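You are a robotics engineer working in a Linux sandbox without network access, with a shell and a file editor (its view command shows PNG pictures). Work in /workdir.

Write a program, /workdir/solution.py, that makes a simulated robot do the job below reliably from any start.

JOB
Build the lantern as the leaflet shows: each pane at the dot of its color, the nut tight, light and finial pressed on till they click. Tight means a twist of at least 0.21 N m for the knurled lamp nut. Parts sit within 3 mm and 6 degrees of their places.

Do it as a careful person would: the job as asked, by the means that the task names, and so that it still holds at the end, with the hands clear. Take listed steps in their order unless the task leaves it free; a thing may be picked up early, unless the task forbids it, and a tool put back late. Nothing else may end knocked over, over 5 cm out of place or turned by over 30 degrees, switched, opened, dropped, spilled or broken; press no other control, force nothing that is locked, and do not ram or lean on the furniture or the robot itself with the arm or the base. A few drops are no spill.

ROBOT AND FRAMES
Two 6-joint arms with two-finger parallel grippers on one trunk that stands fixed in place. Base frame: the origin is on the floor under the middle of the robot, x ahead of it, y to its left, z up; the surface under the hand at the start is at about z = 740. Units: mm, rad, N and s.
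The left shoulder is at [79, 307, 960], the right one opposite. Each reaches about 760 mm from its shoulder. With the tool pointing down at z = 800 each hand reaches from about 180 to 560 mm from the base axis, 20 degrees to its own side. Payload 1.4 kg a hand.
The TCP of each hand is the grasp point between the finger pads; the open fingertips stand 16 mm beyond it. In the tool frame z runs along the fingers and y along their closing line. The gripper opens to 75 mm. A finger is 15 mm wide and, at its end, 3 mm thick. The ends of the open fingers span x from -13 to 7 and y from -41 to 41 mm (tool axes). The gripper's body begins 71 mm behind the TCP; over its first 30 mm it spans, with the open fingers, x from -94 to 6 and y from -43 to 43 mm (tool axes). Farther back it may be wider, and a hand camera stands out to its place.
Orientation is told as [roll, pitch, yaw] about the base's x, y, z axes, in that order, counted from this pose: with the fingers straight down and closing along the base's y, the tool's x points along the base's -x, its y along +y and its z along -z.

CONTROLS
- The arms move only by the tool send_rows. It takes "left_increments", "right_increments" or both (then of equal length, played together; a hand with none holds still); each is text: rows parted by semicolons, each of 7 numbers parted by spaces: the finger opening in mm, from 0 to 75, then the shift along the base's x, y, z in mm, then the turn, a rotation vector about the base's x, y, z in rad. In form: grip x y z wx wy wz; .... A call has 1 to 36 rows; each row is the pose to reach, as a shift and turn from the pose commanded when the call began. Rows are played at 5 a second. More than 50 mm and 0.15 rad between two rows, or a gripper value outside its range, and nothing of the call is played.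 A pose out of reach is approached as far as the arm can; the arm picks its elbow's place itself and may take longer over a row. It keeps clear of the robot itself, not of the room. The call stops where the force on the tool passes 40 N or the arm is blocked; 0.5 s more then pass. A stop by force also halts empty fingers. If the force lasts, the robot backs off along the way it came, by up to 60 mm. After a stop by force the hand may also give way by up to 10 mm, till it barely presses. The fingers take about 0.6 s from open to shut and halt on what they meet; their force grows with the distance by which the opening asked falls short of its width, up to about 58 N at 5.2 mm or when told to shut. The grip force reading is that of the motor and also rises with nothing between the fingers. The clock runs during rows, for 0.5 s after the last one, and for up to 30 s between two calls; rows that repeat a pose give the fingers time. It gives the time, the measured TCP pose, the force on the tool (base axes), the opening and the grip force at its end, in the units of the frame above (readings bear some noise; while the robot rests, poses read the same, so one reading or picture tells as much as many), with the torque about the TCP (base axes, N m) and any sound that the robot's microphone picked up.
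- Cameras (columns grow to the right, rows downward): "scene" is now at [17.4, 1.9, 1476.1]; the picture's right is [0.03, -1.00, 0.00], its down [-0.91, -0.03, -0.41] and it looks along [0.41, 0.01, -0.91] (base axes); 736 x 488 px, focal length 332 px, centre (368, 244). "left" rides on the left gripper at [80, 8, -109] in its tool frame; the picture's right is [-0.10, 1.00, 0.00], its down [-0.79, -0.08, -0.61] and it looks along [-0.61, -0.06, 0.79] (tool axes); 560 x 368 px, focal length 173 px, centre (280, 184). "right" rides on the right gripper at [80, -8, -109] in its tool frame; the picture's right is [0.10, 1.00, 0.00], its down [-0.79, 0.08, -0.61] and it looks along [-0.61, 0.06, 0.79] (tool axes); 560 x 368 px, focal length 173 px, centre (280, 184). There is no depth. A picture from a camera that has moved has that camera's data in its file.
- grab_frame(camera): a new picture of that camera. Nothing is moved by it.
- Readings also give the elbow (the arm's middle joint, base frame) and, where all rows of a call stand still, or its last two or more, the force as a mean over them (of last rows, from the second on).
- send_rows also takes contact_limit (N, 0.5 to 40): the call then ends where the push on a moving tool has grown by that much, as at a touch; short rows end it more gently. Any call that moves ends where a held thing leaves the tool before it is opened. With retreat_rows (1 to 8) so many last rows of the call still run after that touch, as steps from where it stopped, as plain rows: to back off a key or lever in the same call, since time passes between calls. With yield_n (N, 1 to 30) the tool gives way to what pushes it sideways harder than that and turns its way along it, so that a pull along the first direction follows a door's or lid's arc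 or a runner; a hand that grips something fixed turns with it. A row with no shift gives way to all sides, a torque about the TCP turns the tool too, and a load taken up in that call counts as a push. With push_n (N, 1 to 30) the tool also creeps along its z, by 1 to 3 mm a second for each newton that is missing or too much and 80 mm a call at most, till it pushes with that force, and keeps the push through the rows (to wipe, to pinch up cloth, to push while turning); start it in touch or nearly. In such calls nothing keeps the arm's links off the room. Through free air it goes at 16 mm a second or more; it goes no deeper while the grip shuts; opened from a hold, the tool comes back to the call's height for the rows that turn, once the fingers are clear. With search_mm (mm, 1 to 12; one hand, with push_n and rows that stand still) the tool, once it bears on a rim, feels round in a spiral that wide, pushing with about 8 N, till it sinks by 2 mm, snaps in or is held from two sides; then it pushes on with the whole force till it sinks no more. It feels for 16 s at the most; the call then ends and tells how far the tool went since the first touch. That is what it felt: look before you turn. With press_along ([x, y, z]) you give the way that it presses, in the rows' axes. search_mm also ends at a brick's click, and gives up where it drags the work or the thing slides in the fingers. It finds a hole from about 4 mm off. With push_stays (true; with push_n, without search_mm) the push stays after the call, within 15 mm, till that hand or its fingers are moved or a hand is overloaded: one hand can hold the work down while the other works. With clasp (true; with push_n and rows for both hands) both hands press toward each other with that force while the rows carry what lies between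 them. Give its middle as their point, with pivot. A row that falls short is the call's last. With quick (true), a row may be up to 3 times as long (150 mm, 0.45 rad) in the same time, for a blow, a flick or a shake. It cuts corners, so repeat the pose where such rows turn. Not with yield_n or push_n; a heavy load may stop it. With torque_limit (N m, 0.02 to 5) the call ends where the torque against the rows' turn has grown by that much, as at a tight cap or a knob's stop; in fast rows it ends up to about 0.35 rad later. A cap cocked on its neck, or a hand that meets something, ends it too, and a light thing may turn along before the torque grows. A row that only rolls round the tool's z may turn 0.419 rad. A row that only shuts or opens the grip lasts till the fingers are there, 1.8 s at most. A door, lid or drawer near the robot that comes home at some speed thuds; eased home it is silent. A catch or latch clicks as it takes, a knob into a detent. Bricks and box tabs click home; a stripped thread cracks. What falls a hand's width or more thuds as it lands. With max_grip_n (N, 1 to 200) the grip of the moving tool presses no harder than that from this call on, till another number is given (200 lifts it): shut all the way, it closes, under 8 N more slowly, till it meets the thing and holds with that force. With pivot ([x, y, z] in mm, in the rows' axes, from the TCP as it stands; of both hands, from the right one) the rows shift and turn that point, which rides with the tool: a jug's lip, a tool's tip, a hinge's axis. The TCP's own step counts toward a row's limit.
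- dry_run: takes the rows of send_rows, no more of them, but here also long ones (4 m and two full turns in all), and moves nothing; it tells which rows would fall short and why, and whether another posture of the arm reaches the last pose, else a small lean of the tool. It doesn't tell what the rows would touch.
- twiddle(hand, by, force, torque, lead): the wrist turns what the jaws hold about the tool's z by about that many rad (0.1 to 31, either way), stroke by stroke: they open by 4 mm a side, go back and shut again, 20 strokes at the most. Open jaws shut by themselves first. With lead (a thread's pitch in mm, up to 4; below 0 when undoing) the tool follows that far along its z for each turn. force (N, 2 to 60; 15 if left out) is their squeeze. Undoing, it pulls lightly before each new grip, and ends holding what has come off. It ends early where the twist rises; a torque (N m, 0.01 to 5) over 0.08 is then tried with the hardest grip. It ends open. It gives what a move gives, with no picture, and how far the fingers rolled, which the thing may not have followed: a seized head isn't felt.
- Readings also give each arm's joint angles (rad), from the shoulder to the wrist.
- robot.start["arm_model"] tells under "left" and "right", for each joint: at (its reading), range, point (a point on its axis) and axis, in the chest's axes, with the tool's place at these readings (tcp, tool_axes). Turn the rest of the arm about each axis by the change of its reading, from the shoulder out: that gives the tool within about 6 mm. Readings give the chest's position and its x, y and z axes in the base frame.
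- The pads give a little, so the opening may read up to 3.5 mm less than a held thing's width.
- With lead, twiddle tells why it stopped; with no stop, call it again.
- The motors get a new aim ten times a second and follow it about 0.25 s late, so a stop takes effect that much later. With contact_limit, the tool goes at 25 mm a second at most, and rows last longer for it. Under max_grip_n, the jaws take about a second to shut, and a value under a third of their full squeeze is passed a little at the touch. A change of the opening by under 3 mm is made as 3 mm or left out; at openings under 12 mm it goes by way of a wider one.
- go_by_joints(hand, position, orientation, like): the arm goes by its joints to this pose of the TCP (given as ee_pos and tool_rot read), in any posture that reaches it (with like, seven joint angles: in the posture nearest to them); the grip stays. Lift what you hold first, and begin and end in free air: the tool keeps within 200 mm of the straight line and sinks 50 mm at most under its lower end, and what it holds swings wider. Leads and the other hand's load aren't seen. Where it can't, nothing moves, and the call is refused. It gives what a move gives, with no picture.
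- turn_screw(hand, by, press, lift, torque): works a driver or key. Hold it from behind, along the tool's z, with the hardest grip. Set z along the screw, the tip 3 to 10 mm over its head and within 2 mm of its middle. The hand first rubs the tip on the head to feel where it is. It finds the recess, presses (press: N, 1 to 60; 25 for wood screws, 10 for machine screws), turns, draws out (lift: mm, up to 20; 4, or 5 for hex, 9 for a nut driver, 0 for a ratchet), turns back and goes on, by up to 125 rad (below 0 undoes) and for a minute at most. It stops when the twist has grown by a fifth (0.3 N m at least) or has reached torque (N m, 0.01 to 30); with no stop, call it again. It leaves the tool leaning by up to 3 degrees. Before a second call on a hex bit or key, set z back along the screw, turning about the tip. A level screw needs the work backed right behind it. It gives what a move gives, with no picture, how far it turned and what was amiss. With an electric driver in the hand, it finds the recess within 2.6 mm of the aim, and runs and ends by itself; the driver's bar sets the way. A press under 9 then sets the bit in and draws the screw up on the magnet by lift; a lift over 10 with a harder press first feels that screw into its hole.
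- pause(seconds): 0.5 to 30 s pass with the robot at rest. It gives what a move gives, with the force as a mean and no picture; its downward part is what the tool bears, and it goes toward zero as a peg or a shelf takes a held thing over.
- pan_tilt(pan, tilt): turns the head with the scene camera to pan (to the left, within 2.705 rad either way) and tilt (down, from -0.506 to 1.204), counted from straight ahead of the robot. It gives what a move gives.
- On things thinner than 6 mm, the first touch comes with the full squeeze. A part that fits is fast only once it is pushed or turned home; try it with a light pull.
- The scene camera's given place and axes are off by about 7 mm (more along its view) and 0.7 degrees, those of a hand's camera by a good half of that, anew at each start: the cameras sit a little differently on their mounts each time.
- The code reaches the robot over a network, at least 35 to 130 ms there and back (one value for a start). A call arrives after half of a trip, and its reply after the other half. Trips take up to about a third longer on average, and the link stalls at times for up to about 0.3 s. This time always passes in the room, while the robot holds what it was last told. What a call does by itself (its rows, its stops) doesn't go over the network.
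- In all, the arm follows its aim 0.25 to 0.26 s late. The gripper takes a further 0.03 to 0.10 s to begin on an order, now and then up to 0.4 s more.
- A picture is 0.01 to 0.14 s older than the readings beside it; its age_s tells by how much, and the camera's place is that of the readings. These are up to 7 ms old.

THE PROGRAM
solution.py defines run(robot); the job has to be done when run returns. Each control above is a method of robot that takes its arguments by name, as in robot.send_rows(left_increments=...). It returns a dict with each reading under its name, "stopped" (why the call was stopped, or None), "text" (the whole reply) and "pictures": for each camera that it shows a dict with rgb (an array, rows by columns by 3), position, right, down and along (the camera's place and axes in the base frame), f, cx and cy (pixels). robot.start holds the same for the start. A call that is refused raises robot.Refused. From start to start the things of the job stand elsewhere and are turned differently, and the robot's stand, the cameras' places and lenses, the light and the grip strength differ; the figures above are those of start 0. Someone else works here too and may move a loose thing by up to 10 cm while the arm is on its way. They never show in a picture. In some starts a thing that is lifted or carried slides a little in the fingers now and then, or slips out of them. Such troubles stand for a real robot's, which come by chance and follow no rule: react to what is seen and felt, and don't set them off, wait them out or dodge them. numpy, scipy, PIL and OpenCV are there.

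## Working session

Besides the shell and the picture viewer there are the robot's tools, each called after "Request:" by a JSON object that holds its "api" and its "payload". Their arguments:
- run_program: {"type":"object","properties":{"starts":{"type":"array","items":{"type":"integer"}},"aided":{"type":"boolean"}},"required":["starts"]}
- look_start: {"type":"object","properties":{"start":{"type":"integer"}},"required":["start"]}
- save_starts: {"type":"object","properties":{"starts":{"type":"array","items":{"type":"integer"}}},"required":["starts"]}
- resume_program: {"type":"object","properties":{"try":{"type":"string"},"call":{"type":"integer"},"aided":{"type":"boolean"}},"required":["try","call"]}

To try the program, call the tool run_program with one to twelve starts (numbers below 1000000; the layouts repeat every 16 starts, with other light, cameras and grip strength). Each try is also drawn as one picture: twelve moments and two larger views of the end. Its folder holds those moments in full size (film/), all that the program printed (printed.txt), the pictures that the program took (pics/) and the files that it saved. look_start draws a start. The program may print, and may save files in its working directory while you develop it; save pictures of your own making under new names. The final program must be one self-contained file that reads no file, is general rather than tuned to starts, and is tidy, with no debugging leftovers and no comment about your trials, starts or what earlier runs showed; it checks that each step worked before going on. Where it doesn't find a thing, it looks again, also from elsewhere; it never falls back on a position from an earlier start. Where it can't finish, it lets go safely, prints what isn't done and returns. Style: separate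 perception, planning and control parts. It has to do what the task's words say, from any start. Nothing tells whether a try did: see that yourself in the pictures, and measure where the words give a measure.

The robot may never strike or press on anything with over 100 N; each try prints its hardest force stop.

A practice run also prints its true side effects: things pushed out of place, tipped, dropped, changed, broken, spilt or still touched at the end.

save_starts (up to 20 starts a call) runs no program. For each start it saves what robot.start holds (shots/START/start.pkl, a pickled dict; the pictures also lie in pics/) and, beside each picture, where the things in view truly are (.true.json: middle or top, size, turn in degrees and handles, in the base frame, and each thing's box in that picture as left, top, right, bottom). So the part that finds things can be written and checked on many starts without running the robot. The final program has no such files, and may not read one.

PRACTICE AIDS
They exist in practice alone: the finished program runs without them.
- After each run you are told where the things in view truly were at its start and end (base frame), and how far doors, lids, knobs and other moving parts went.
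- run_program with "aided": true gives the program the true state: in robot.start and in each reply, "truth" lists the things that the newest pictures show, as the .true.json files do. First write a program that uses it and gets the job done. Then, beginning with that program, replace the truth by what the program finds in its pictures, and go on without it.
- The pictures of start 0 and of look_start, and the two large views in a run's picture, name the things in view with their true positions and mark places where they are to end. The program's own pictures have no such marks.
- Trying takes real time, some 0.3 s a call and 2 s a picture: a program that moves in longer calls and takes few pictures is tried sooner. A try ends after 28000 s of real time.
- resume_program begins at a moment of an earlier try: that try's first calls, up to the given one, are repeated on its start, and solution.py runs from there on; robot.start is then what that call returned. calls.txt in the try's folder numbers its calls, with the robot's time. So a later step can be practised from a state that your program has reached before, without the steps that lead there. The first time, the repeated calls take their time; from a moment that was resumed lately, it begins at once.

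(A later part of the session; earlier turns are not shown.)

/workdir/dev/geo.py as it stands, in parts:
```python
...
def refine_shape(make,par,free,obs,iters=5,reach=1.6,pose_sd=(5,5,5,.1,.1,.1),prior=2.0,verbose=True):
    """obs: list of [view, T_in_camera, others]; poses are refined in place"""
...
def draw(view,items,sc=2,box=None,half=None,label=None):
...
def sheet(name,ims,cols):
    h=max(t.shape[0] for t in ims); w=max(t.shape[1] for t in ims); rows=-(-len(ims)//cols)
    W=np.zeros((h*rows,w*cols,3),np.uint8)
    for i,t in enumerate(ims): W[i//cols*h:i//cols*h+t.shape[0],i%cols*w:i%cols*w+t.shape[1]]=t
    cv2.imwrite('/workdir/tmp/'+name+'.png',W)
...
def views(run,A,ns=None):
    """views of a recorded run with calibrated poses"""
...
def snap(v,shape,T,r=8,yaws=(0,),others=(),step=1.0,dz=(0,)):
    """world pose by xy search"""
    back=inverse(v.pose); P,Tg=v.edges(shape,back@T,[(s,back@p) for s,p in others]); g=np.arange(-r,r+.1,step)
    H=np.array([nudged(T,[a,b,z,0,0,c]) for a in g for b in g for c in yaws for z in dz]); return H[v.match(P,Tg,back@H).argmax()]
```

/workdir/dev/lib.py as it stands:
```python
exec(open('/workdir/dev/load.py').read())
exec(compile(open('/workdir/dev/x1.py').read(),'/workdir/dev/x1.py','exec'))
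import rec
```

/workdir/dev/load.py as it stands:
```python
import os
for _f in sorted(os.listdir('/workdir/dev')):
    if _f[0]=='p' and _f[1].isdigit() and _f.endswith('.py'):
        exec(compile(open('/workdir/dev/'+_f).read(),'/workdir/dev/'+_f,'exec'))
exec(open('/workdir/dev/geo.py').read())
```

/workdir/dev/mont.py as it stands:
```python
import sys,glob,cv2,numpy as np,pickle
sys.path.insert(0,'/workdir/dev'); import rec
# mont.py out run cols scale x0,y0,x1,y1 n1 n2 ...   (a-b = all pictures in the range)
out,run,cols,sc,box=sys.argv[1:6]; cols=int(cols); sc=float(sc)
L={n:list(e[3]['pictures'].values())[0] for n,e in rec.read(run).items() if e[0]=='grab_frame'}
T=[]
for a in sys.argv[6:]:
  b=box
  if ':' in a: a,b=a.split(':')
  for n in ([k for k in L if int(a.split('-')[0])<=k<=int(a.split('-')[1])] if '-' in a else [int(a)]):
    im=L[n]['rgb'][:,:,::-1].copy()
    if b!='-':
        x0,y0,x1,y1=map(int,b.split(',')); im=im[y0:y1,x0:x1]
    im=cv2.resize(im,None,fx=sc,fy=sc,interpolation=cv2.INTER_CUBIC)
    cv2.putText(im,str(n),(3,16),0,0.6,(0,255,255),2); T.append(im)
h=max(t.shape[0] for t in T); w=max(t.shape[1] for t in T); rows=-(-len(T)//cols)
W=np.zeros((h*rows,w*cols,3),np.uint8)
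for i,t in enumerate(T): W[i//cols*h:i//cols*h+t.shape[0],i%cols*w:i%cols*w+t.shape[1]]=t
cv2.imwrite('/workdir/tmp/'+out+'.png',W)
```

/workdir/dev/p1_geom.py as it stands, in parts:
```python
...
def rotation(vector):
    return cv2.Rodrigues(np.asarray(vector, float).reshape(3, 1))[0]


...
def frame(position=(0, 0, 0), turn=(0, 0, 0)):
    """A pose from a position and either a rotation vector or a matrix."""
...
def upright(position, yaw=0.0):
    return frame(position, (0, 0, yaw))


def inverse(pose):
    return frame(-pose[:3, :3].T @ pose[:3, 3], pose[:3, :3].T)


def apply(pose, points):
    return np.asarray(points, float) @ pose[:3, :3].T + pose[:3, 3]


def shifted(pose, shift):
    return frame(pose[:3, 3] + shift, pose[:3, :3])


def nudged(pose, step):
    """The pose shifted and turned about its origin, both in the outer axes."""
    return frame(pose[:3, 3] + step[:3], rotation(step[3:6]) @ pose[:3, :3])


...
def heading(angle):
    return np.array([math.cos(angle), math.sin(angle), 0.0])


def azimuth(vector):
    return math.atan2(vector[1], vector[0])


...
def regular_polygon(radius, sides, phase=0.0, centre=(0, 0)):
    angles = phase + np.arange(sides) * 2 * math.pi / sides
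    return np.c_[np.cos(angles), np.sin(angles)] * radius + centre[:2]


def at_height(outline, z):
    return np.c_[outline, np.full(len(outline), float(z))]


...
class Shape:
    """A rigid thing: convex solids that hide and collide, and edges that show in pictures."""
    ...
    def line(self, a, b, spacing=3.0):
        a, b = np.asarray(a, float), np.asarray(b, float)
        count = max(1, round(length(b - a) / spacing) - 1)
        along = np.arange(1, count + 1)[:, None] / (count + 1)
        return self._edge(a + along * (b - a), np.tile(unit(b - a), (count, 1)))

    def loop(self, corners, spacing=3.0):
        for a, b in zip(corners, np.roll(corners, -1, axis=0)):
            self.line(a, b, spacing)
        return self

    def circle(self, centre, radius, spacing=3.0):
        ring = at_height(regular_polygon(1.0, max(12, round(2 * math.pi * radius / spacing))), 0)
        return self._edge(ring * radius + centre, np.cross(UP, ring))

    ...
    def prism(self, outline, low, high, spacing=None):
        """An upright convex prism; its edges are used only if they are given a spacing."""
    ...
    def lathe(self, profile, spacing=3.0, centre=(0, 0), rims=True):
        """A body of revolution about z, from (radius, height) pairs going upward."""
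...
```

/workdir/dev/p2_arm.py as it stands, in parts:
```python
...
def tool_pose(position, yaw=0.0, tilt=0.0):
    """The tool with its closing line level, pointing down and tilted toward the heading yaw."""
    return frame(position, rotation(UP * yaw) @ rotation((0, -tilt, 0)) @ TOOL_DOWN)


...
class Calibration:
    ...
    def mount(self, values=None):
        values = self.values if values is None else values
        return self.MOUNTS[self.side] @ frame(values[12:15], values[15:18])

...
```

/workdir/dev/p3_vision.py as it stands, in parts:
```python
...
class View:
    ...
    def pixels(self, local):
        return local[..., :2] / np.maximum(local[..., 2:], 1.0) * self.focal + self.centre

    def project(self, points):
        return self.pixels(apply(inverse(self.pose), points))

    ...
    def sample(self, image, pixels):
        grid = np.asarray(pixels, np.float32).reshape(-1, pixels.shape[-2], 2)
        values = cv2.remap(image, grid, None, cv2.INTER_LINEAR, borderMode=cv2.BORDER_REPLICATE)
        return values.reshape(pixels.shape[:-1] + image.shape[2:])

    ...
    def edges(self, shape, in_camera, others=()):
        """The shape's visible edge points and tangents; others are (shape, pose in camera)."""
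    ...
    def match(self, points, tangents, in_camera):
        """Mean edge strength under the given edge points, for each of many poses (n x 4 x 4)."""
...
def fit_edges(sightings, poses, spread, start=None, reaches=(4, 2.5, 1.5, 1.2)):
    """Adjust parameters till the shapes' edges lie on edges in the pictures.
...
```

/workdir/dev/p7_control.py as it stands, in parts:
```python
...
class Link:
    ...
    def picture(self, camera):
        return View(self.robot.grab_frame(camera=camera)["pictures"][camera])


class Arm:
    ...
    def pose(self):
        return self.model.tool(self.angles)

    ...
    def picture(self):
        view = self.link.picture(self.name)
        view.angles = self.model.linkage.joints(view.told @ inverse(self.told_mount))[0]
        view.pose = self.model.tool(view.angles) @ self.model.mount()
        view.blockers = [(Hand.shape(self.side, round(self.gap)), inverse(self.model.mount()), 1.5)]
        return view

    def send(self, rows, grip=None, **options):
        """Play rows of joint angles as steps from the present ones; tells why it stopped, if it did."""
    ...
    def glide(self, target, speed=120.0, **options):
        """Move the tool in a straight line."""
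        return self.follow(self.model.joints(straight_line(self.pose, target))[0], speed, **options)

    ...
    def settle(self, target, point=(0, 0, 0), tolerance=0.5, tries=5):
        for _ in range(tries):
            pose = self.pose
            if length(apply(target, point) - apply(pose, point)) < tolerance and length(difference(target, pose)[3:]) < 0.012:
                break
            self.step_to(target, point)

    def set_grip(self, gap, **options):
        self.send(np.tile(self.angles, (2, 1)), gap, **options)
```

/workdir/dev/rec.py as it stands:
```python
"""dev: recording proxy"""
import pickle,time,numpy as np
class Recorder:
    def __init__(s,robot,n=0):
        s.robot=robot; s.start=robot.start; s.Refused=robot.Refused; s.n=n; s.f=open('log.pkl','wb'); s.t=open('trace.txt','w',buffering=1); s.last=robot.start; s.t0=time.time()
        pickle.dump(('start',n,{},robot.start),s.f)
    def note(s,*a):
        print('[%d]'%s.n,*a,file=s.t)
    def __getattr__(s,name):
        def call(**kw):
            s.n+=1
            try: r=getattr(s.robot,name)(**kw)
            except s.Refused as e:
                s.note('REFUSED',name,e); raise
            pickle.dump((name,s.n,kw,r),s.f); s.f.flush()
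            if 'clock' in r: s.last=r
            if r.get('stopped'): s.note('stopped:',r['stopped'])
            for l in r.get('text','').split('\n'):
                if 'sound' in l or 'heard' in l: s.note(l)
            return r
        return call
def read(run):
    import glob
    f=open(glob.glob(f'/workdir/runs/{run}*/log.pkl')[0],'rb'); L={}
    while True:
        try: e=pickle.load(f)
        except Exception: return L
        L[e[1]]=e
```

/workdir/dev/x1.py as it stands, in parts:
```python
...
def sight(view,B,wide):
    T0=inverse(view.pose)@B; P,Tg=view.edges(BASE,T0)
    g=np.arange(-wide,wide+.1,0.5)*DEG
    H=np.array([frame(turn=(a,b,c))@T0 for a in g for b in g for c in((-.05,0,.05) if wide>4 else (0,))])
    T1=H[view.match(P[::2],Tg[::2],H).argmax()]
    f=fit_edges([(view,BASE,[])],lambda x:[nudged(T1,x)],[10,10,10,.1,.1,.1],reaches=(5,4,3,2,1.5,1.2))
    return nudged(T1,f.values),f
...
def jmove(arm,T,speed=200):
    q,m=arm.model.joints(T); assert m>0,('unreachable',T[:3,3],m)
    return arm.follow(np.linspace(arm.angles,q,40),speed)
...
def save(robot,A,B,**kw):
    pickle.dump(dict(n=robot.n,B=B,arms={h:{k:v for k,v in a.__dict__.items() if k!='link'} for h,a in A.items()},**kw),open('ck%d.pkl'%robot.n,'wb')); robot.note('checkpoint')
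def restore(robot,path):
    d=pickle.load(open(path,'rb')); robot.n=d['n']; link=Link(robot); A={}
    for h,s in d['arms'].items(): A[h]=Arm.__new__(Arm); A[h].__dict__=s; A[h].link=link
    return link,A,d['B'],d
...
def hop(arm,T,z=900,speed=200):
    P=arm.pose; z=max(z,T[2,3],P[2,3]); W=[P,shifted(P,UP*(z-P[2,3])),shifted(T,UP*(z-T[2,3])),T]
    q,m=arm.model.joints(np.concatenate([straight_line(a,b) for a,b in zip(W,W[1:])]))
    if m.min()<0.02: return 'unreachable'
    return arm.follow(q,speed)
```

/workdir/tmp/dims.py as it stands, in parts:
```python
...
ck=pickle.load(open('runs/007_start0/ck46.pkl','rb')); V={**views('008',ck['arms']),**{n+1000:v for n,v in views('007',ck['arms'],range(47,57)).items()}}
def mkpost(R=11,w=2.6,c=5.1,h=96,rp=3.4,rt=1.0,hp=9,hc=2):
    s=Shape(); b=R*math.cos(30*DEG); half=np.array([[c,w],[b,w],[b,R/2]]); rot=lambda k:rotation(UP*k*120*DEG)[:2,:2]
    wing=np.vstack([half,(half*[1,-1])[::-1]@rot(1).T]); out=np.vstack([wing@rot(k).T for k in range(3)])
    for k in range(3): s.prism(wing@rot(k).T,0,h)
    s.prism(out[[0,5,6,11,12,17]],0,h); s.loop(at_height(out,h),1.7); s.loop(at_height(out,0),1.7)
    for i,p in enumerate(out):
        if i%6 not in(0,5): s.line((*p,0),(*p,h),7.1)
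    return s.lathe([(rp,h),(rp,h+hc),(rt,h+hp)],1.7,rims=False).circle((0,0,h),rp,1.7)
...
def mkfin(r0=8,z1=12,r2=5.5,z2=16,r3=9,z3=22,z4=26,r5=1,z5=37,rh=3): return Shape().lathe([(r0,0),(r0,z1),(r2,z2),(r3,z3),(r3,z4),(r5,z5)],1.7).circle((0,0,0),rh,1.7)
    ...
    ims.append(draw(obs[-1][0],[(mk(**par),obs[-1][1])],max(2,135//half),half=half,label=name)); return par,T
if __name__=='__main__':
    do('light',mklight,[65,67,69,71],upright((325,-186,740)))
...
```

View /workdir/tmp/a.png

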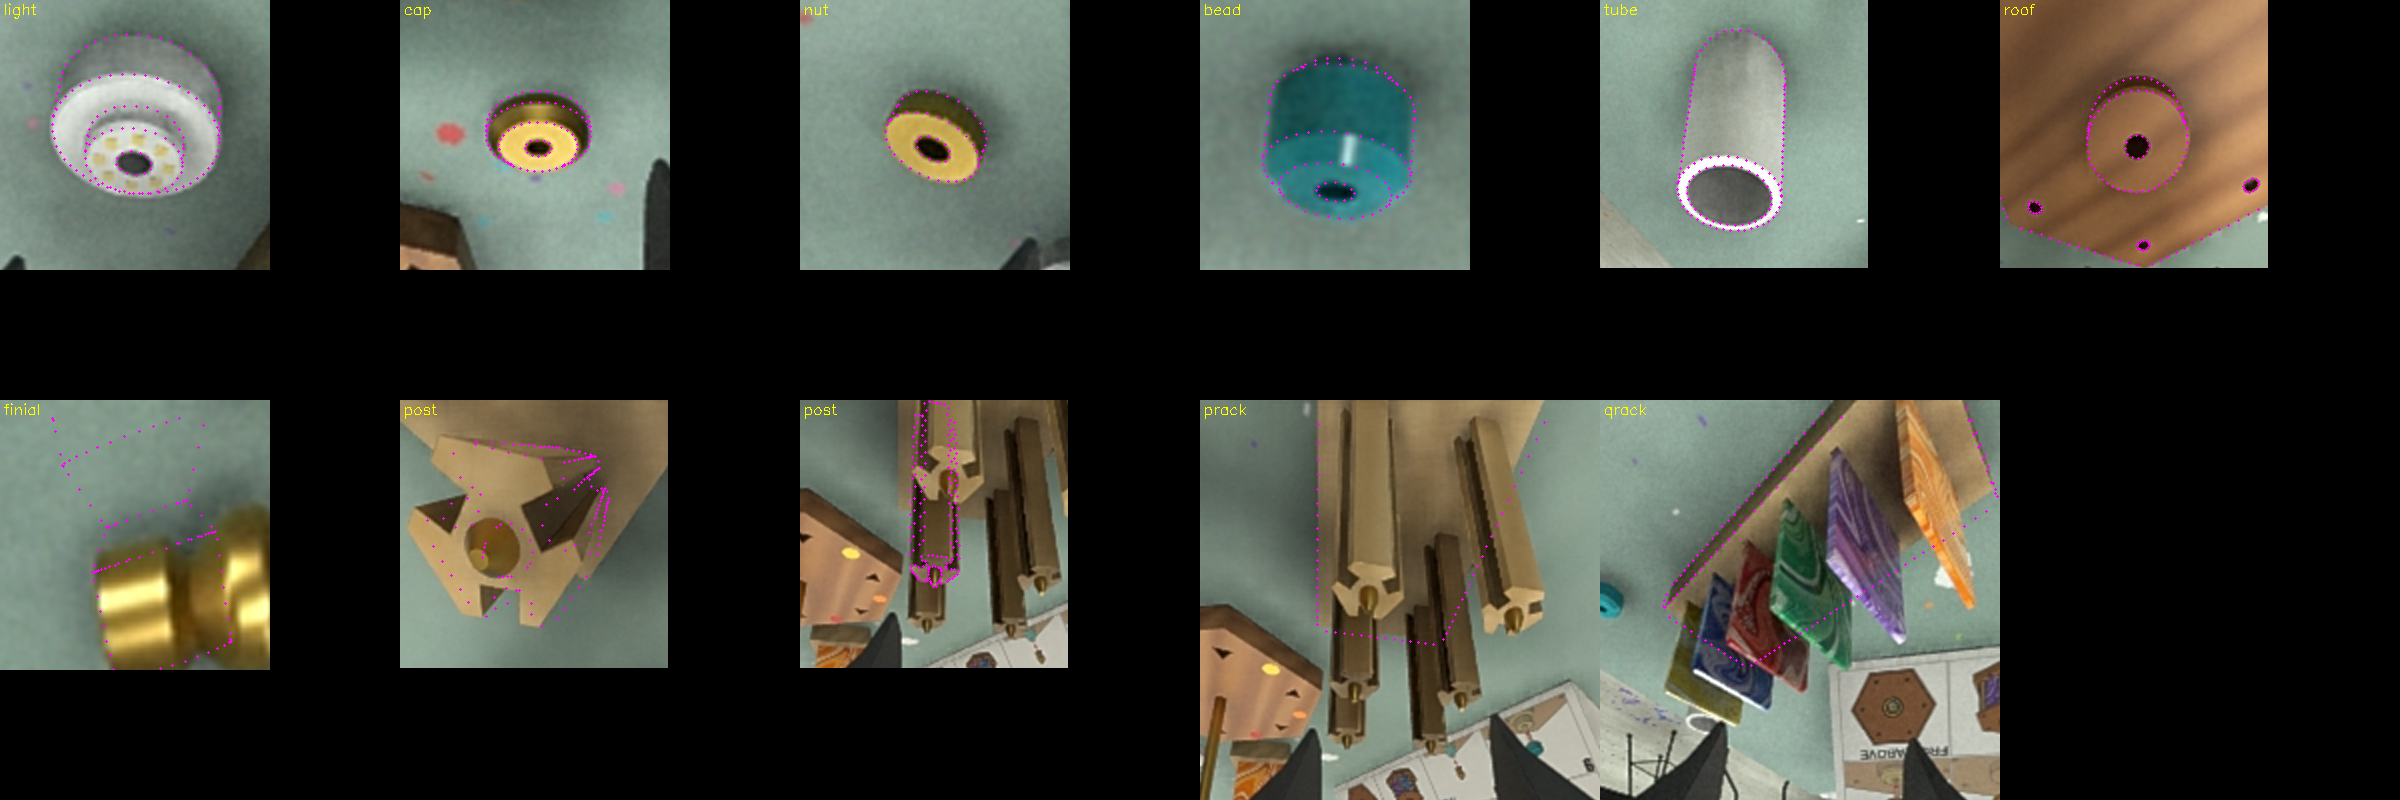

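```bash
cd /workdir; cat > tmp/dims2.py <<'E'
exec(open('tmp/dims.py').read().split("if __name__")[0])
sh=mkfin(); best=None; ns=[49,53,51]
for a in range(0,360,6):
    T=snap(V[51],sh,frame((200,-330,748.5),rotation(UP*a*DEG)@rotation((0,90*DEG,0)))@frame((0,0,-18)),22); s=0
    for n in ns:
        b=inverse(V[n].pose)@T; P,Tg=V[n].edges(sh,b); s+=V[n].match(P,Tg,b[None])[0]*len(P)
    if best is None or s>best[0]: best=(s,T)
par={k:p.default for k,p in inspect.signature(mkfin).parameters.items()}
obs=[[V[n],inverse(V[n].pose)@best[1]] for n in ns]
par=refine_shape(mkfin,par,[k for k in par if k!='rh'],obs,iters=12,reach=2.5,pose_sd=(.3,.3,.1,.01,.01,.01),prior=1.0); print([(o[0].pose@o[1])[:3,2:].round(2).tolist() for o in obs])
ims=[draw(o[0],[(mkfin(**par),o[1])],5,half=34) for o in obs]
par={k:p.default for k,p in inspect.signature(mkpost).parameters.items()}
T=upright((457.7,253,762.5),44.3*DEG); v=V[1054]; f=fit_edges([(v,mkpost(),[])],lambda x:[inverse(v.pose)@nudged(T,x)],[2,2,2,.005,.005,.03],reaches=(6,5,4,3,2,2))
obs=[[v,inverse(v.pose)@nudged(T,f.values)]]
par=refine_shape(mkpost,par,['w','c','rp','rt','hp'],obs,iters=12,reach=2.5,pose_sd=(.3,.3,.3,.002,.002,.002),prior=1.0)
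ims.append(draw(v,[(mkpost(**par),obs[0][1])],3,(160,5,280,125)))
def mkb(R=95,t=22,rs=68,ts=8.4,rod=4.9,hs=138,r2=3,ht=170):
    s=Shape(); s.prism(regular_polygon(R,6,30*DEG),-t,0,6)
    for k in range(6):
        a=(30+60*k)*DEG; s.loop(at_height(regular_polygon(ts,3,a+math.pi,heading(a)*rs),0),3)
    return s.lathe([(rod,0),(rod,hs),(r2,hs),(r2,ht)],4.3,rims=False).circle((0,0,ht),r2).circle((0,0,hs),rod)
W=views('007',ck['arms'],range(1,46)); obs=[[v,sight(v,ck['B'],1)[0]] for v in W.values()]
par={k:p.default for k,p in inspect.signature(mkb).parameters.items()}
par=refine_shape(mkb,par,[k for k in par if k!='R'],obs,iters=6)
for o in obs[5:9]:
    c=o[0].pixels(apply(o[1],[0,0,148])).astype(int); c=np.clip(c,34,o[0].size-34); ims.append(draw(o[0],[],5,(c[0]-34,c[1]-34,c[0]+34,c[1]+34)))
sheet('a',ims,4)
E
python3 tmp/dims2.py
```

```text
mad 0.606 r0=8.25(1.00) z1=11.54(0.14) r2=6.07(0.16) z2=15.58(0.13) r3=8.20(0.11) z3=21.71(0.12) z4=24.92(0.14) r5=1.48(0.65) z5=37.33(0.91)
[[[-0.61, 202.82], [-0.8, -320.74], [0.0, 747.87]], [[-0.54, 202.87], [-0.84, -319.13], [0.0, 747.94]], [[-0.57, 203.12], [-0.82, -319.32], [-0.04, 748.3]]]
mad 0.128 w=2.67(0.03) c=5.03(0.04) rp=3.04(0.04) rt=0.90(0.30) hp=9.01(0.96)
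mad 0.105 t=21.81(0.10) rs=67.93(0.03) ts=8.18(0.04) rod=4.71(0.02) hs=137.63(0.12) r2=2.81(0.04) ht=169.25(0.18)
```

View /workdir/tmp/a.png

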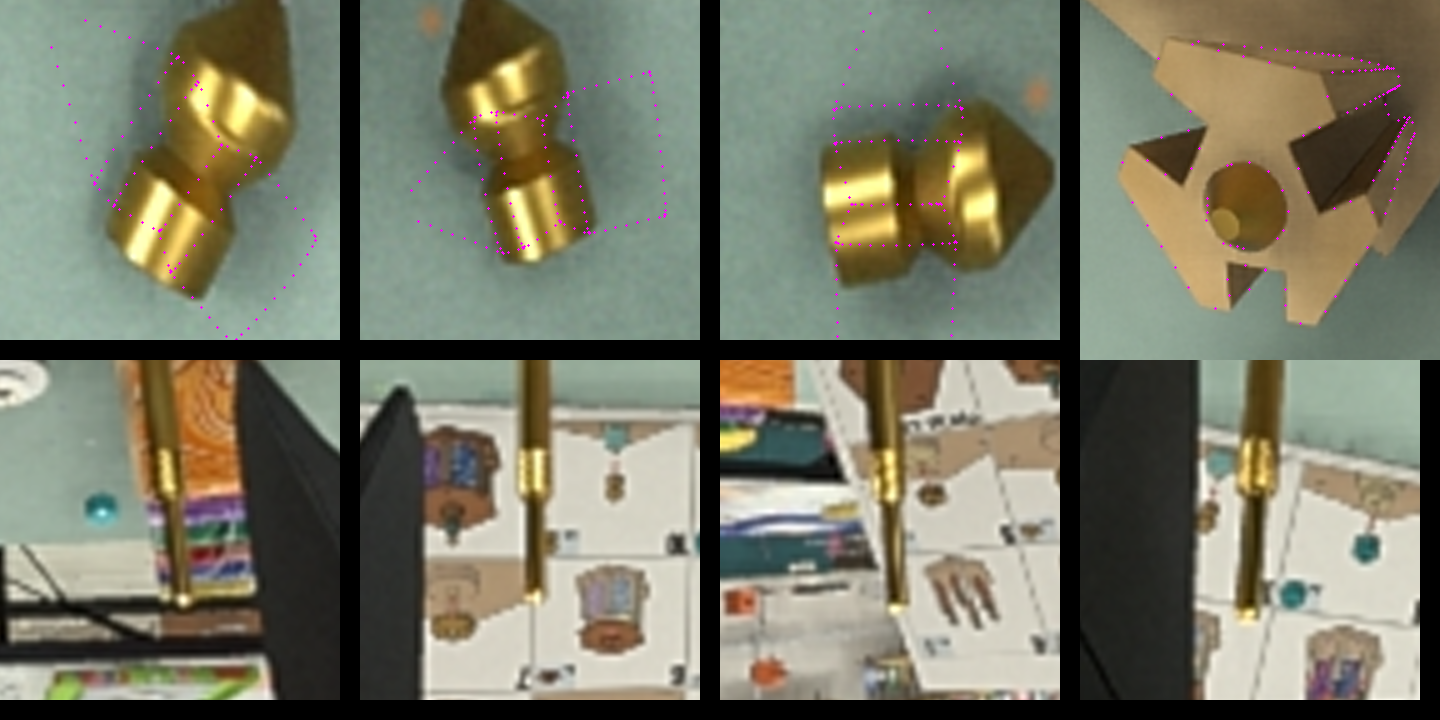

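```bash
cd /workdir; cat > tmp/dims3.py <<'E'
exec(open('tmp/dims.py').read().split("if __name__")[0])
def mkfin(r0=8,z1=11,r2=5,z2=14,r3=9.5,z3=22,z4=26,r5=1,z5=37,rh=3): return Shape().lathe([(r0,0),(r0+1e-3,z1),(r2,z2),(r3,z3),(r3+1e-3,z4),(r5,z5)],1.7,rims=False).circle((0,0,0),r0,1.7).circle((0,0,z1),r0,1.7)
ns=[49,53,51]; X,Y=np.meshgrid(np.arange(230,160,-.2),np.arange(-295,-365,-.2),indexing='ij'); G=np.stack([X,Y,X*0+749],-1)
rect=[V[n].sample(V[n].rgb,V[n].project(G)) for n in ns]
m=(rect[2][...,0]-rect[2][...,2]>22); P=G[m]; c=P.mean(0); ax=np.linalg.svd(P-c,full_matrices=False)[2][0]; ax*=-np.sign(ax[0]); print(c,ax)
T=frame(c,rotation(UP*azimuth(ax))@rotation((0,90*DEG,0)))@frame((0,0,-17))
par={k:p.default for k,p in inspect.signature(mkfin).parameters.items()}; obs=[[V[n],inverse(V[n].pose)@T] for n in ns]
par=refine_shape(mkfin,par,[k for k in par if k!='rh'],obs,iters=10,reach=3.5,pose_sd=(.3,.3,.1,.01,.01,.01),prior=1.0)
par=refine_shape(mkfin,par,[k for k in par if k!='rh'],obs,iters=5,reach=1.6,pose_sd=(.3,.3,.1,.01,.01,.01),prior=1.0); print([(o[0].pose@o[1])[:3,2:].round(2).tolist() for o in obs])
sheet('a',[draw(o[0],[(mkfin(**par),o[1])],4,half=38) for o in obs],3)
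E
python3 tmp/dims3.py
```

```text
[ 190.319 -329.708  749.   ] [-0.905  0.426 -0.   ]
mad 0.139 r0=7.61(0.05) z1=11.95(0.12) r2=4.87(0.15) z2=15.26(0.22) r3=8.57(0.08) z3=20.61(0.29) z4=24.97(0.27) r5=-0.71(1.00) z5=35.77(1.00)
mad 0.100 r0=7.60(0.06) z1=11.87(0.13) r2=4.82(0.15) z2=15.16(0.23) r3=8.57(0.08) z3=20.41(0.32) z4=24.86(0.28) r5=-0.72(1.00) z5=35.76(1.00)
[[[-0.9, 204.81], [0.43, -338.56], [0.01, 748.24]], [[-0.89, 205.31], [0.45, -337.09], [-0.02, 748.93]], [[-0.9, 205.36], [0.43, -337.07], [0.0, 748.61]]]
```

View /workdir/tmp/a.png

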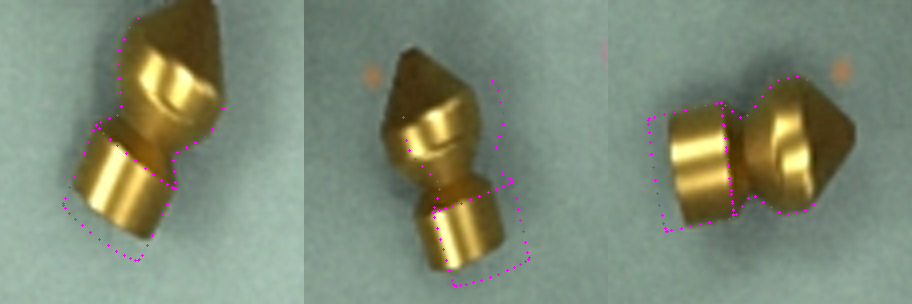

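```bash
cd /workdir; sed -i 's/r0=8,z1=11,r2=5,z2=14,r3=9.5,z3=22,z4=26,r5=1,z5=37/r0=7.6,z1=9,r2=4.8,z2=12.2,r3=8.6,z3=17.5,z4=22,r5=0.8,z5=33/; s/frame((0,0,-17))/frame((0,0,-14.5))/; s/obs=\[\[V\[n\],inverse(V\[n\].pose)@T\] for n in ns\]/obs=[[V[n],inverse(V[n].pose)@snap(V[n],mkfin(),T,5,step=.5)] for n in ns]/; s/reach=3.5/reach=2.0/' tmp/dims3.py; python3 tmp/dims3.py
```

```text
[ 190.319 -329.708  749.   ] [-0.905  0.426 -0.   ]
mad 0.100 r0=7.57(0.05) z1=8.58(0.07) r2=4.74(0.13) z2=11.82(0.17) r3=8.58(0.07) z3=16.89(0.26) z4=21.47(0.22) r5=-0.74(1.00) z5=31.85(1.00)
mad 0.103 r0=7.58(0.05) z1=8.59(0.07) r2=4.71(0.13) z2=11.78(0.17) r3=8.57(0.07) z3=16.83(0.26) z4=21.45(0.22) r5=-0.74(1.00) z5=31.85(1.00)
[[[-0.9, 201.74], [0.43, -337.09], [0.03, 748.87]], [[-0.9, 200.34], [0.43, -338.42], [0.04, 748.51]], [[-0.9, 202.38], [0.43, -335.63], [0.0, 749.01]]]
```

View /workdir/tmp/a.png

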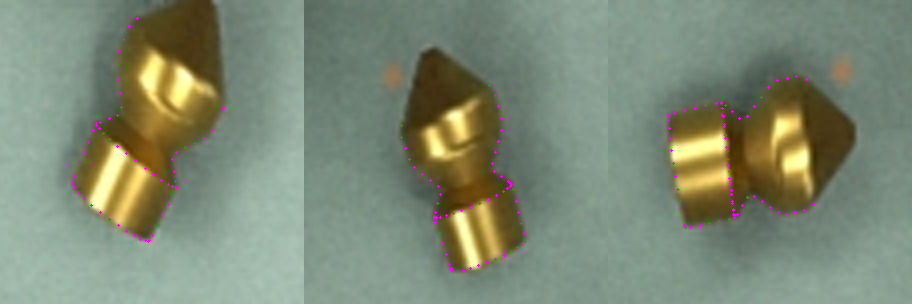

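```bash
cd /workdir; cat > dev/p4_parts.py <<'E'


# =============================================================================
# The kit. A part's origin is on its axis, on the face it rests on; the base's is on its top.
# =============================================================================

TABLE = 740.0
BASE_TOP = TABLE + 22
THREAD_TOP, ROD_TIP = 138.0, 169.5
POST_RING, DOT_RING = 68.0, 72.0
POST_HEIGHT, TENON = 96.0, 16.0
PANE_WIDTH, PANE_HEIGHT = 57.0, 95.0


def rectangle(half_x, half_y):
    return np.array([(half_x, half_y), (-half_x, half_y), (-half_x, -half_y), (half_x, -half_y)])


def ring_shape(profile, bore, spacing=3.0):
    return Shape().lathe(profile, spacing).circle((0, 0, 0), bore, spacing).circle((0, 0, profile[-1][1]), bore, spacing)


def base_shape():
    shape = Shape().prism(regular_polygon(95, 6, 30 * DEG), TABLE - BASE_TOP, 0, 6)
    for k in range(6):
        corner = (30 + 60 * k) * DEG
        shape.loop(at_height(regular_polygon(8.25, 3, corner + math.pi, heading(corner) * POST_RING), 0))
        shape.circle(heading(60 * k * DEG) * DOT_RING, 6.4)
    shape.lathe([(4.7, 0), (4.7, THREAD_TOP)], 5, rims=False)
    return shape.lathe([(2.8, THREAD_TOP), (2.8, ROD_TIP - 1)], 2.5, rims=False).circle((0, 0, ROD_TIP - 1), 2.8)


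def post_shape():
    """A hexagonal bar with a groove in every other face (one faces x), a pin and a tenon."""
    shape = Shape()
    half = np.array([(5.05, 2.65), (9.53, 2.65), (9.53, 5.5)])
    thirds = [rotation(UP * k * 120 * DEG)[:2, :2] for k in range(3)]
    wing = np.vstack([half, (half * (1, -1))[::-1] @ thirds[1].T])
    outline = np.vstack([wing @ third.T for third in thirds])
    for third in thirds:
        shape.prism(wing @ third.T, 0, POST_HEIGHT)
    shape.prism(outline[[0, 5, 6, 11, 12, 17]], 0, POST_HEIGHT)
    shape.loop(at_height(outline, 0), 1.7).loop(at_height(outline, POST_HEIGHT), 1.7)
    for k, corner in enumerate(outline):
        if k % 6 not in (0, 5):
            shape.line((*corner, 0), (*corner, POST_HEIGHT), 7)
    shape.lathe([(3, POST_HEIGHT), (3, POST_HEIGHT + 2.5), (1, POST_HEIGHT + 8.5)], 1.7, rims=False)
    return shape.prism(regular_polygon(7.6, 3, math.pi), -TENON, 0, 1.7)


def roof_shape():
    shape = Shape().prism(regular_polygon(88, 6), 0, 7.5, 6).lathe([(22, 7.5), (22, 22)])
    for centre in regular_polygon(POST_RING, 6):
        shape.circle((*centre, 0), 3.8).circle((*centre, 7.5), 3.8)
    return shape.circle((0, 0, 0), 5.2).circle((0, 0, 22), 5.2)


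def finial_shape():
    shape = Shape().lathe([(7.7, 0), (7.7, 8.7), (4.8, 11.9), (8.7, 17.1), (8.7, 21.7), (1.2, 33.2)], 1.7, rims=False)
    return shape.circle((0, 0, 0), 7.7, 1.7).circle((0, 0, 8.7), 7.7, 1.7).circle((0, 0, 0), 3.0, 1.7)


SHAPES = {
    "base": base_shape(),
    "light": ring_shape([(24.4, 0), (24.4, 14), (14, 14), (14, 22)], 5.1),
    "tube": ring_shape([(19, 0), (19, 60)], 15.5),
    "post": post_shape(),
    "pane": Shape().prism(rectangle(PANE_WIDTH / 2, 2), 0, PANE_HEIGHT, 3),
    "roof": roof_shape(),
    "cap": ring_shape([(20, 0), (20, 5), (15, 10)], 5.0),
    "nut": ring_shape([(13.6, 0), (13.6, 10)], 4.9, 2.0),
    "bead": ring_shape([(9, 0), (12, 3), (12, 15), (9, 18)], 3.1, 2.0),
    "finial": finial_shape(),
    "post rack": Shape().prism(rectangle(70, 46), 0, 23.3, 5),
    "pane rack": Shape().prism(rectangle(40, 105), 0, 24, 5),
}
BASE = SHAPES["base"]
E
cat >> dev/x1.py <<'E'
def brief(arm,r=None):
    r=r or arm.link.readings; h=arm.name
    return 'p %s F %s T %s gap %.1f/%.0f %s'%(arm.pose[:3,3].round(1),np.round(r.get(h+'_mean force',r[h+'_wrist_force']),1),np.round(r[h+'_ft_torque'],2),arm.gap,r[h+'_grip_force'],extra(r))
def extra(r):
    return ' | '.join(l for l in r['text'].split('\n') if not l.startswith(('left_','right_','clock','chest','head','left joints','right joints')))
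def hold(arm,n=3,**kw): return arm.send(np.tile(arm.angles,(n,1)),**kw)
def cam_pose(arm,cam,yaw,tilt):
    T=tool_pose((0,0,0),yaw*DEG,tilt*DEG); return shifted(T,np.array(cam)-(T@arm.model.mount())[:3,3])
E
cat > solution.py <<'E'
import sys; sys.path.insert(0,'/workdir/dev')
from lib import *
def run(robot):
    robot=rec.Recorder(robot); note=robot.note
    link,A,B,_=restore(robot,'/workdir/runs/007_start0/ck46.pkl'); L,R=A['left'],A['right']
    # stiffness: closed fingers on the base's top, near its front right side
    p=B[:3,3]+[-45,-25,0]; T=tool_pose(p+UP*40,40*DEG,20*DEG)
    jmove(R,shifted(T,UP*180)); R.set_grip(0); R.glide(T); hold(R); note('above',brief(R))
    R.glide(shifted(T,-UP*32),20,contact_limit=3); note('touch',brief(R)); hold(R); note(brief(R))
    for k in range(5): R.glide(shifted(R.pose,-UP*2),20); note('deeper',brief(R))
    R.glide(T); hold(R); note('up',brief(R))
    R.glide(shifted(T,-UP*18),40)
    for n in (3,8,15): hold(R,10,push_n=n,press_along=[0,0,-1]); note('push',n,brief(R)); hold(R); note('   after',brief(R))
    R.glide(shifted(T,UP*20))
    # push the base sideways
    T=tool_pose(B[:3,3]+[-105,-20,4],0,0); hop(R,T,820); R.picture(); note('side',brief(R))
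    for k in range(8): R.glide(shifted(R.pose,[3.5,0,0]),20); note('side',brief(R))
    R.glide(T); R.picture(); R.glide(shifted(T,UP*60)); R.set_grip(75)
    hop(R,tool_pose((290,-270,800),100*DEG,10*DEG),830); R.picture()
    R.glide(shifted(R.pose,UP*150)); 
    # a post
    P=upright((422.3,195.4,762.5),44.3*DEG); G=tool_pose(P[:3,3]+UP*70,14.3*DEG,35*DEG); pre=G@frame((0,0,-50))
    jmove(L,shifted(pre,UP*80)); L.set_grip(38); L.glide(pre); L.picture(); L.glide(G,60); L.settle(G); L.picture(); note('at',brief(L)); L.set_grip(0); note('shut',brief(L)); L.picture()
    L.glide(shifted(L.pose,UP*30),40); L.glide(shifted(L.pose,UP*110)); L.picture(); note('lifted',brief(L))
    L.glide(tool_pose((330,110,990),-45*DEG,35*DEG)); c=L.pose[:3,3]
    for d,yaw,tilt in(((-65,-45,-55),75,70),((20,-80,-60),60,75),((-60,-60,-100),80,75)):
        note(hop(R,cam_pose(R,c+d,yaw,tilt) if 0 else cam_pose(R,c+d,yaw-65,tilt),1000) if 0 else '')
    save(robot,A,B)
E
python3 - <<'E'
s=open('/workdir/solution.py').read()
i=s.index("    for d,yaw,tilt in"); s=s[:i]+"    save(robot,A,B)\n"
open('/workdir/solution.py','w').write(s)
E
```

```text
(no output)
```

Request:
{"api": "resume_program", "payload": {"try": "007_start0", "call": 46}}

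```text
start 0: the program ran to its end; ended at 178 s after 55 calls; force stops 5, the hardest at 70 N; side effects: glow post1 is still touched; picture: runs/009_start0/film.png
truly, at the start (base frame, mm): diffuser tube middle [516.0, -374.0, 770.0], turned 14.0 degrees; lantern post middle [415.0, 251.0, 807.0], turned -75.0 degrees; lantern post middle [427.0, 204.0, 807.0], turned -75.0 degrees; lantern post middle [439.0, 158.0, 807.0], turned -75.0 degrees; lantern post middle [461.0, 263.0, 807.0], turned -75.0 degrees; lantern post middle [473.0, 217.0, 807.0], turned -75.0 degrees; lantern post middle [486.0, 170.0, 807.0], turned -75.0 degrees; red resin pane middle [437.0, -234.0, 793.0], turned 12.0 degrees; orange resin pane middle [416.0, -134.0, 793.0], turned 12.0 degrees; yellow resin pane middle [452.0, -300.0, 793.0], turned 12.0 degrees; green resin pane middle [430.0, -200.0, 793.0], turned 12.0 degrees; blue resin pane middle [445.0, -267.0, 793.0], turned 12.0 degrees; purple resin pane middle [423.0, -167.0, 793.0], turned 12.0 degrees; lantern roof middle [257.0, 257.0, 751.0], turned -31.0 degrees; roof cap middle [239.0, -102.0, 745.0], turned -145.0 degrees; resin bead middle [402.0, -376.0, 749.0], turned -157.0 degrees
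truly, at the end (base frame, mm): lantern post middle [415.0, 251.0, 807.0], turned -75.0 degrees; lantern post middle [338.0, 119.0, 968.0], turned -133.0 degrees; lantern post middle [439.0, 158.0, 807.0], turned -75.0 degrees; lantern post middle [461.0, 263.0, 807.0], turned -75.0 degrees; lantern post middle [474.0, 217.0, 807.0], turned -75.0 degrees; lantern post middle [486.0, 170.0, 807.0], turned -75.0 degrees; red resin pane middle [437.0, -234.0, 793.0], turned 12.0 degrees; orange resin pane middle [416.0, -134.0, 793.0], turned 12.0 degrees; yellow resin pane middle [452.0, -300.0, 793.0], turned 12.0 degrees; green resin pane middle [430.0, -200.0, 793.0], turned 12.0 degrees; blue resin pane middle [445.0, -267.0, 793.0], turned 12.0 degrees; purple resin pane middle [423.0, -167.0, 793.0], turned 12.0 degrees; lantern roof middle [257.0, 257.0, 751.0], turned -31.0 degrees; roof cap middle [239.0, -102.0, 745.0], turned -145.0 degrees; resin bead middle [402.0, -376.0, 749.0], turned -157.0 degrees; lantern light middle [325.0, -174.0, 751.0], turned -74.0 degrees
```

```bash
cd /workdir; cat runs/009*/trace.txt | cut -c1-260; python3 dev/mont.py a 009 4 0.8 - 47-200
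```

```text
[49] stopped: stopped in row 9 (right hand): the force on the tool passed its limit at 53 N (the readings are from after the stop); the commanded pose is now the measured one
[50] above p [312.9 -27.2 860.7] F [0.9 2.3 5.1] T [ 0.27 -0.43 -0.02] gap 0.0/0 stops so far: 1, the hardest at 53 N
[51] stopped: stopped in row 3 (right hand): the force on the tool changed by as much as was asked; the commanded pose now lies on the row's line, as far along as the tool got
[51] touch p [313.3 -26.7 860.3] F [-1.3 -0.3  1.6] T [ 0.14 -0.46  0.02] gap 0.0/0 stops so far: 1, the hardest at 53 N | stopped in row 3 (right hand): the force on the tool changed by as much as was asked; the commanded pose now lies on the row's line, as f
[52] p [313.2 -26.8 860.4] F [-1.3 -0.4  1.5] T [ 0.11 -0.22 -0.02] gap 0.0/0 stops so far: 1, the hardest at 53 N
[53] deeper p [313.4 -26.9 860.2] F [-5.3 -4.2  0.9] T [ 0.12 -0.26 -0.04] gap 0.0/0 stops so far: 1, the hardest at 53 N
[54] deeper p [313.3 -27.2 859.6] F [-4.4 -2.   5.4] T [ 0.24 -0.46  0.  ] gap 0.0/0 stops so far: 1, the hardest at 53 N
[55] deeper p [313.6 -26.7 859.1] F [-4.  -2.6 10.7] T [ 0.61 -0.93  0.01] gap 0.0/0 stops so far: 1, the hardest at 53 N
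[56] deeper p [313.6 -26.8 858.8] F [-7.1 -4.6 12.5] T [ 0.6  -0.99 -0.02] gap 0.0/0 stops so far: 1, the hardest at 53 N
[57] deeper p [313.7 -26.5 858.2] F [-6.7 -4.  17.4] T [ 0.9  -1.41 -0.05] gap 0.0/0 stops so far: 1, the hardest at 53 N
[58] stopped: stopped in row 4 (right hand): the force on the tool passed its limit at 49 N (the readings are from after the stop); the commanded pose is now the measured one
[59] up p [325.6 -11.  859. ] F [-8.1 -5.5 13.8] T [ 0.94 -1.29  0.  ] gap 0.0/0 stops so far: 2, the hardest at 53 N
[60] stopped: stopped in row 6 (right hand): the force on the tool passed its limit at 40 N (the readings are from after the stop); the commanded pose is now the measured one
[61] push 3 p [340.8   8.5 853.9] F [-4.4 -4.9  5.8] T [ 0.48 -0.55  0.01] gap 0.0/0 stops so far: 3, the hardest at 53 N
[62]    after p [340.8   8.5 853.9] F [-4.2 -4.1  5.7] T [ 0.49 -0.54  0.06] gap 0.0/0 stops so far: 3, the hardest at 53 N
[63] push 8 p [343.3  10.9 853. ] F [-4.4 -3.8  9.6] T [ 0.41 -0.67  0.04] gap 0.0/0 stops so far: 3, the hardest at 53 N
[64]    after p [343.3  11.  853. ] F [-5.  -4.5 10.1] T [ 0.47 -0.66  0.04] gap 0.0/0 stops so far: 3, the hardest at 53 N
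[65] push 15 p [353.6  23.2 850.3] F [-5.1 -2.7 13.4] T [ 0.41 -1.03 -0.05] gap 0.0/0 stops so far: 3, the hardest at 53 N
[66]    after p [353.6  23.3 850.3] F [-5.5 -2.2 14.4] T [ 0.47 -1.    0.02] gap 0.0/0 stops so far: 3, the hardest at 53 N
[68] stopped: stopped in row 10 (right hand): the force on the tool passed its limit at 47 N (the readings are from after the stop); the commanded pose is now the measured one
[69] side p [280.2   3.6 823.9] F [-9.9 -4.9 15.8] T [ 0.39 -2.03 -0.2 ] gap 0.0/0 stops so far: 4, the hardest at 53 N | stopped in row 10 (right hand): the force on the tool passed its limit at 47 N (the readings are from after the stop); the commanded pose 
[70] side p [280.2   2.7 824.7] F [-12.2  -3.6  15.8] T [ 0.27 -2.24 -0.21] gap 0.3/1 stops so far: 4, the hardest at 53 N
[71] side p [279.8   1.8 825.5] F [-14.6  -3.5  18. ] T [ 0.36 -2.73 -0.23] gap 0.3/1 stops so far: 4, the hardest at 53 N
[72] side p [279.8   1.  826.7] F [-16.6  -3.4  20.8] T [ 0.44 -3.16 -0.24] gap 0.3/2 stops so far: 4, the hardest at 53 N
[73] side p [281.4   0.4 827.7] F [-17.6  -3.2  23. ] T [ 0.41 -3.28 -0.24] gap 0.3/2 stops so far: 4, the hardest at 53 N
[74] side p [284.6   0.2 828.1] F [-17.6  -3.3  23.5] T [ 0.54 -3.33 -0.23] gap 0.3/1 stops so far: 4, the hardest at 53 N
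[75] side p [288.4  -0.1 829.2] F [-16.1  -3.2  24.1] T [ 0.36 -3.33 -0.18] gap 0.3/1 stops so far: 4, the hardest at 53 N
[76] side p [292.2   0.  828.8] F [-16.4  -2.3  24.1] T [ 0.32 -3.15 -0.18] gap 0.3/2 stops so far: 4, the hardest at 53 N
[77] side p [294.6   0.4 829.1] F [-16.7  -3.9  24.5] T [ 0.5  -3.23 -0.23] gap 0.3/1 stops so far: 4, the hardest at 53 N
[78] stopped: stopped in row 3 (right hand): the force on the tool passed its limit at 70 N (the readings are from after the stop); the commanded pose is now the measured one
[95] at p [421.5 195.5 832. ] F [-1.7  0.1 -0.1] T [-0.01 -0.02 -0.08] gap 38.1/0 stops so far: 5, the hardest at 70 N
[96] shut p [421.4 195.1 832.3] F [-2.6  1.3 -0.3] T [ 0.01 -0.03 -0.08] gap 18.2/58 stops so far: 5, the hardest at 70 N
[100] lifted p [423.5 195.3 970.9] F [ 0.1  0.3 -3.7] T [ 0.   -0.08 -0.07] gap 18.2/58 stops so far: 5, the hardest at 70 N
[101] checkpoint
```

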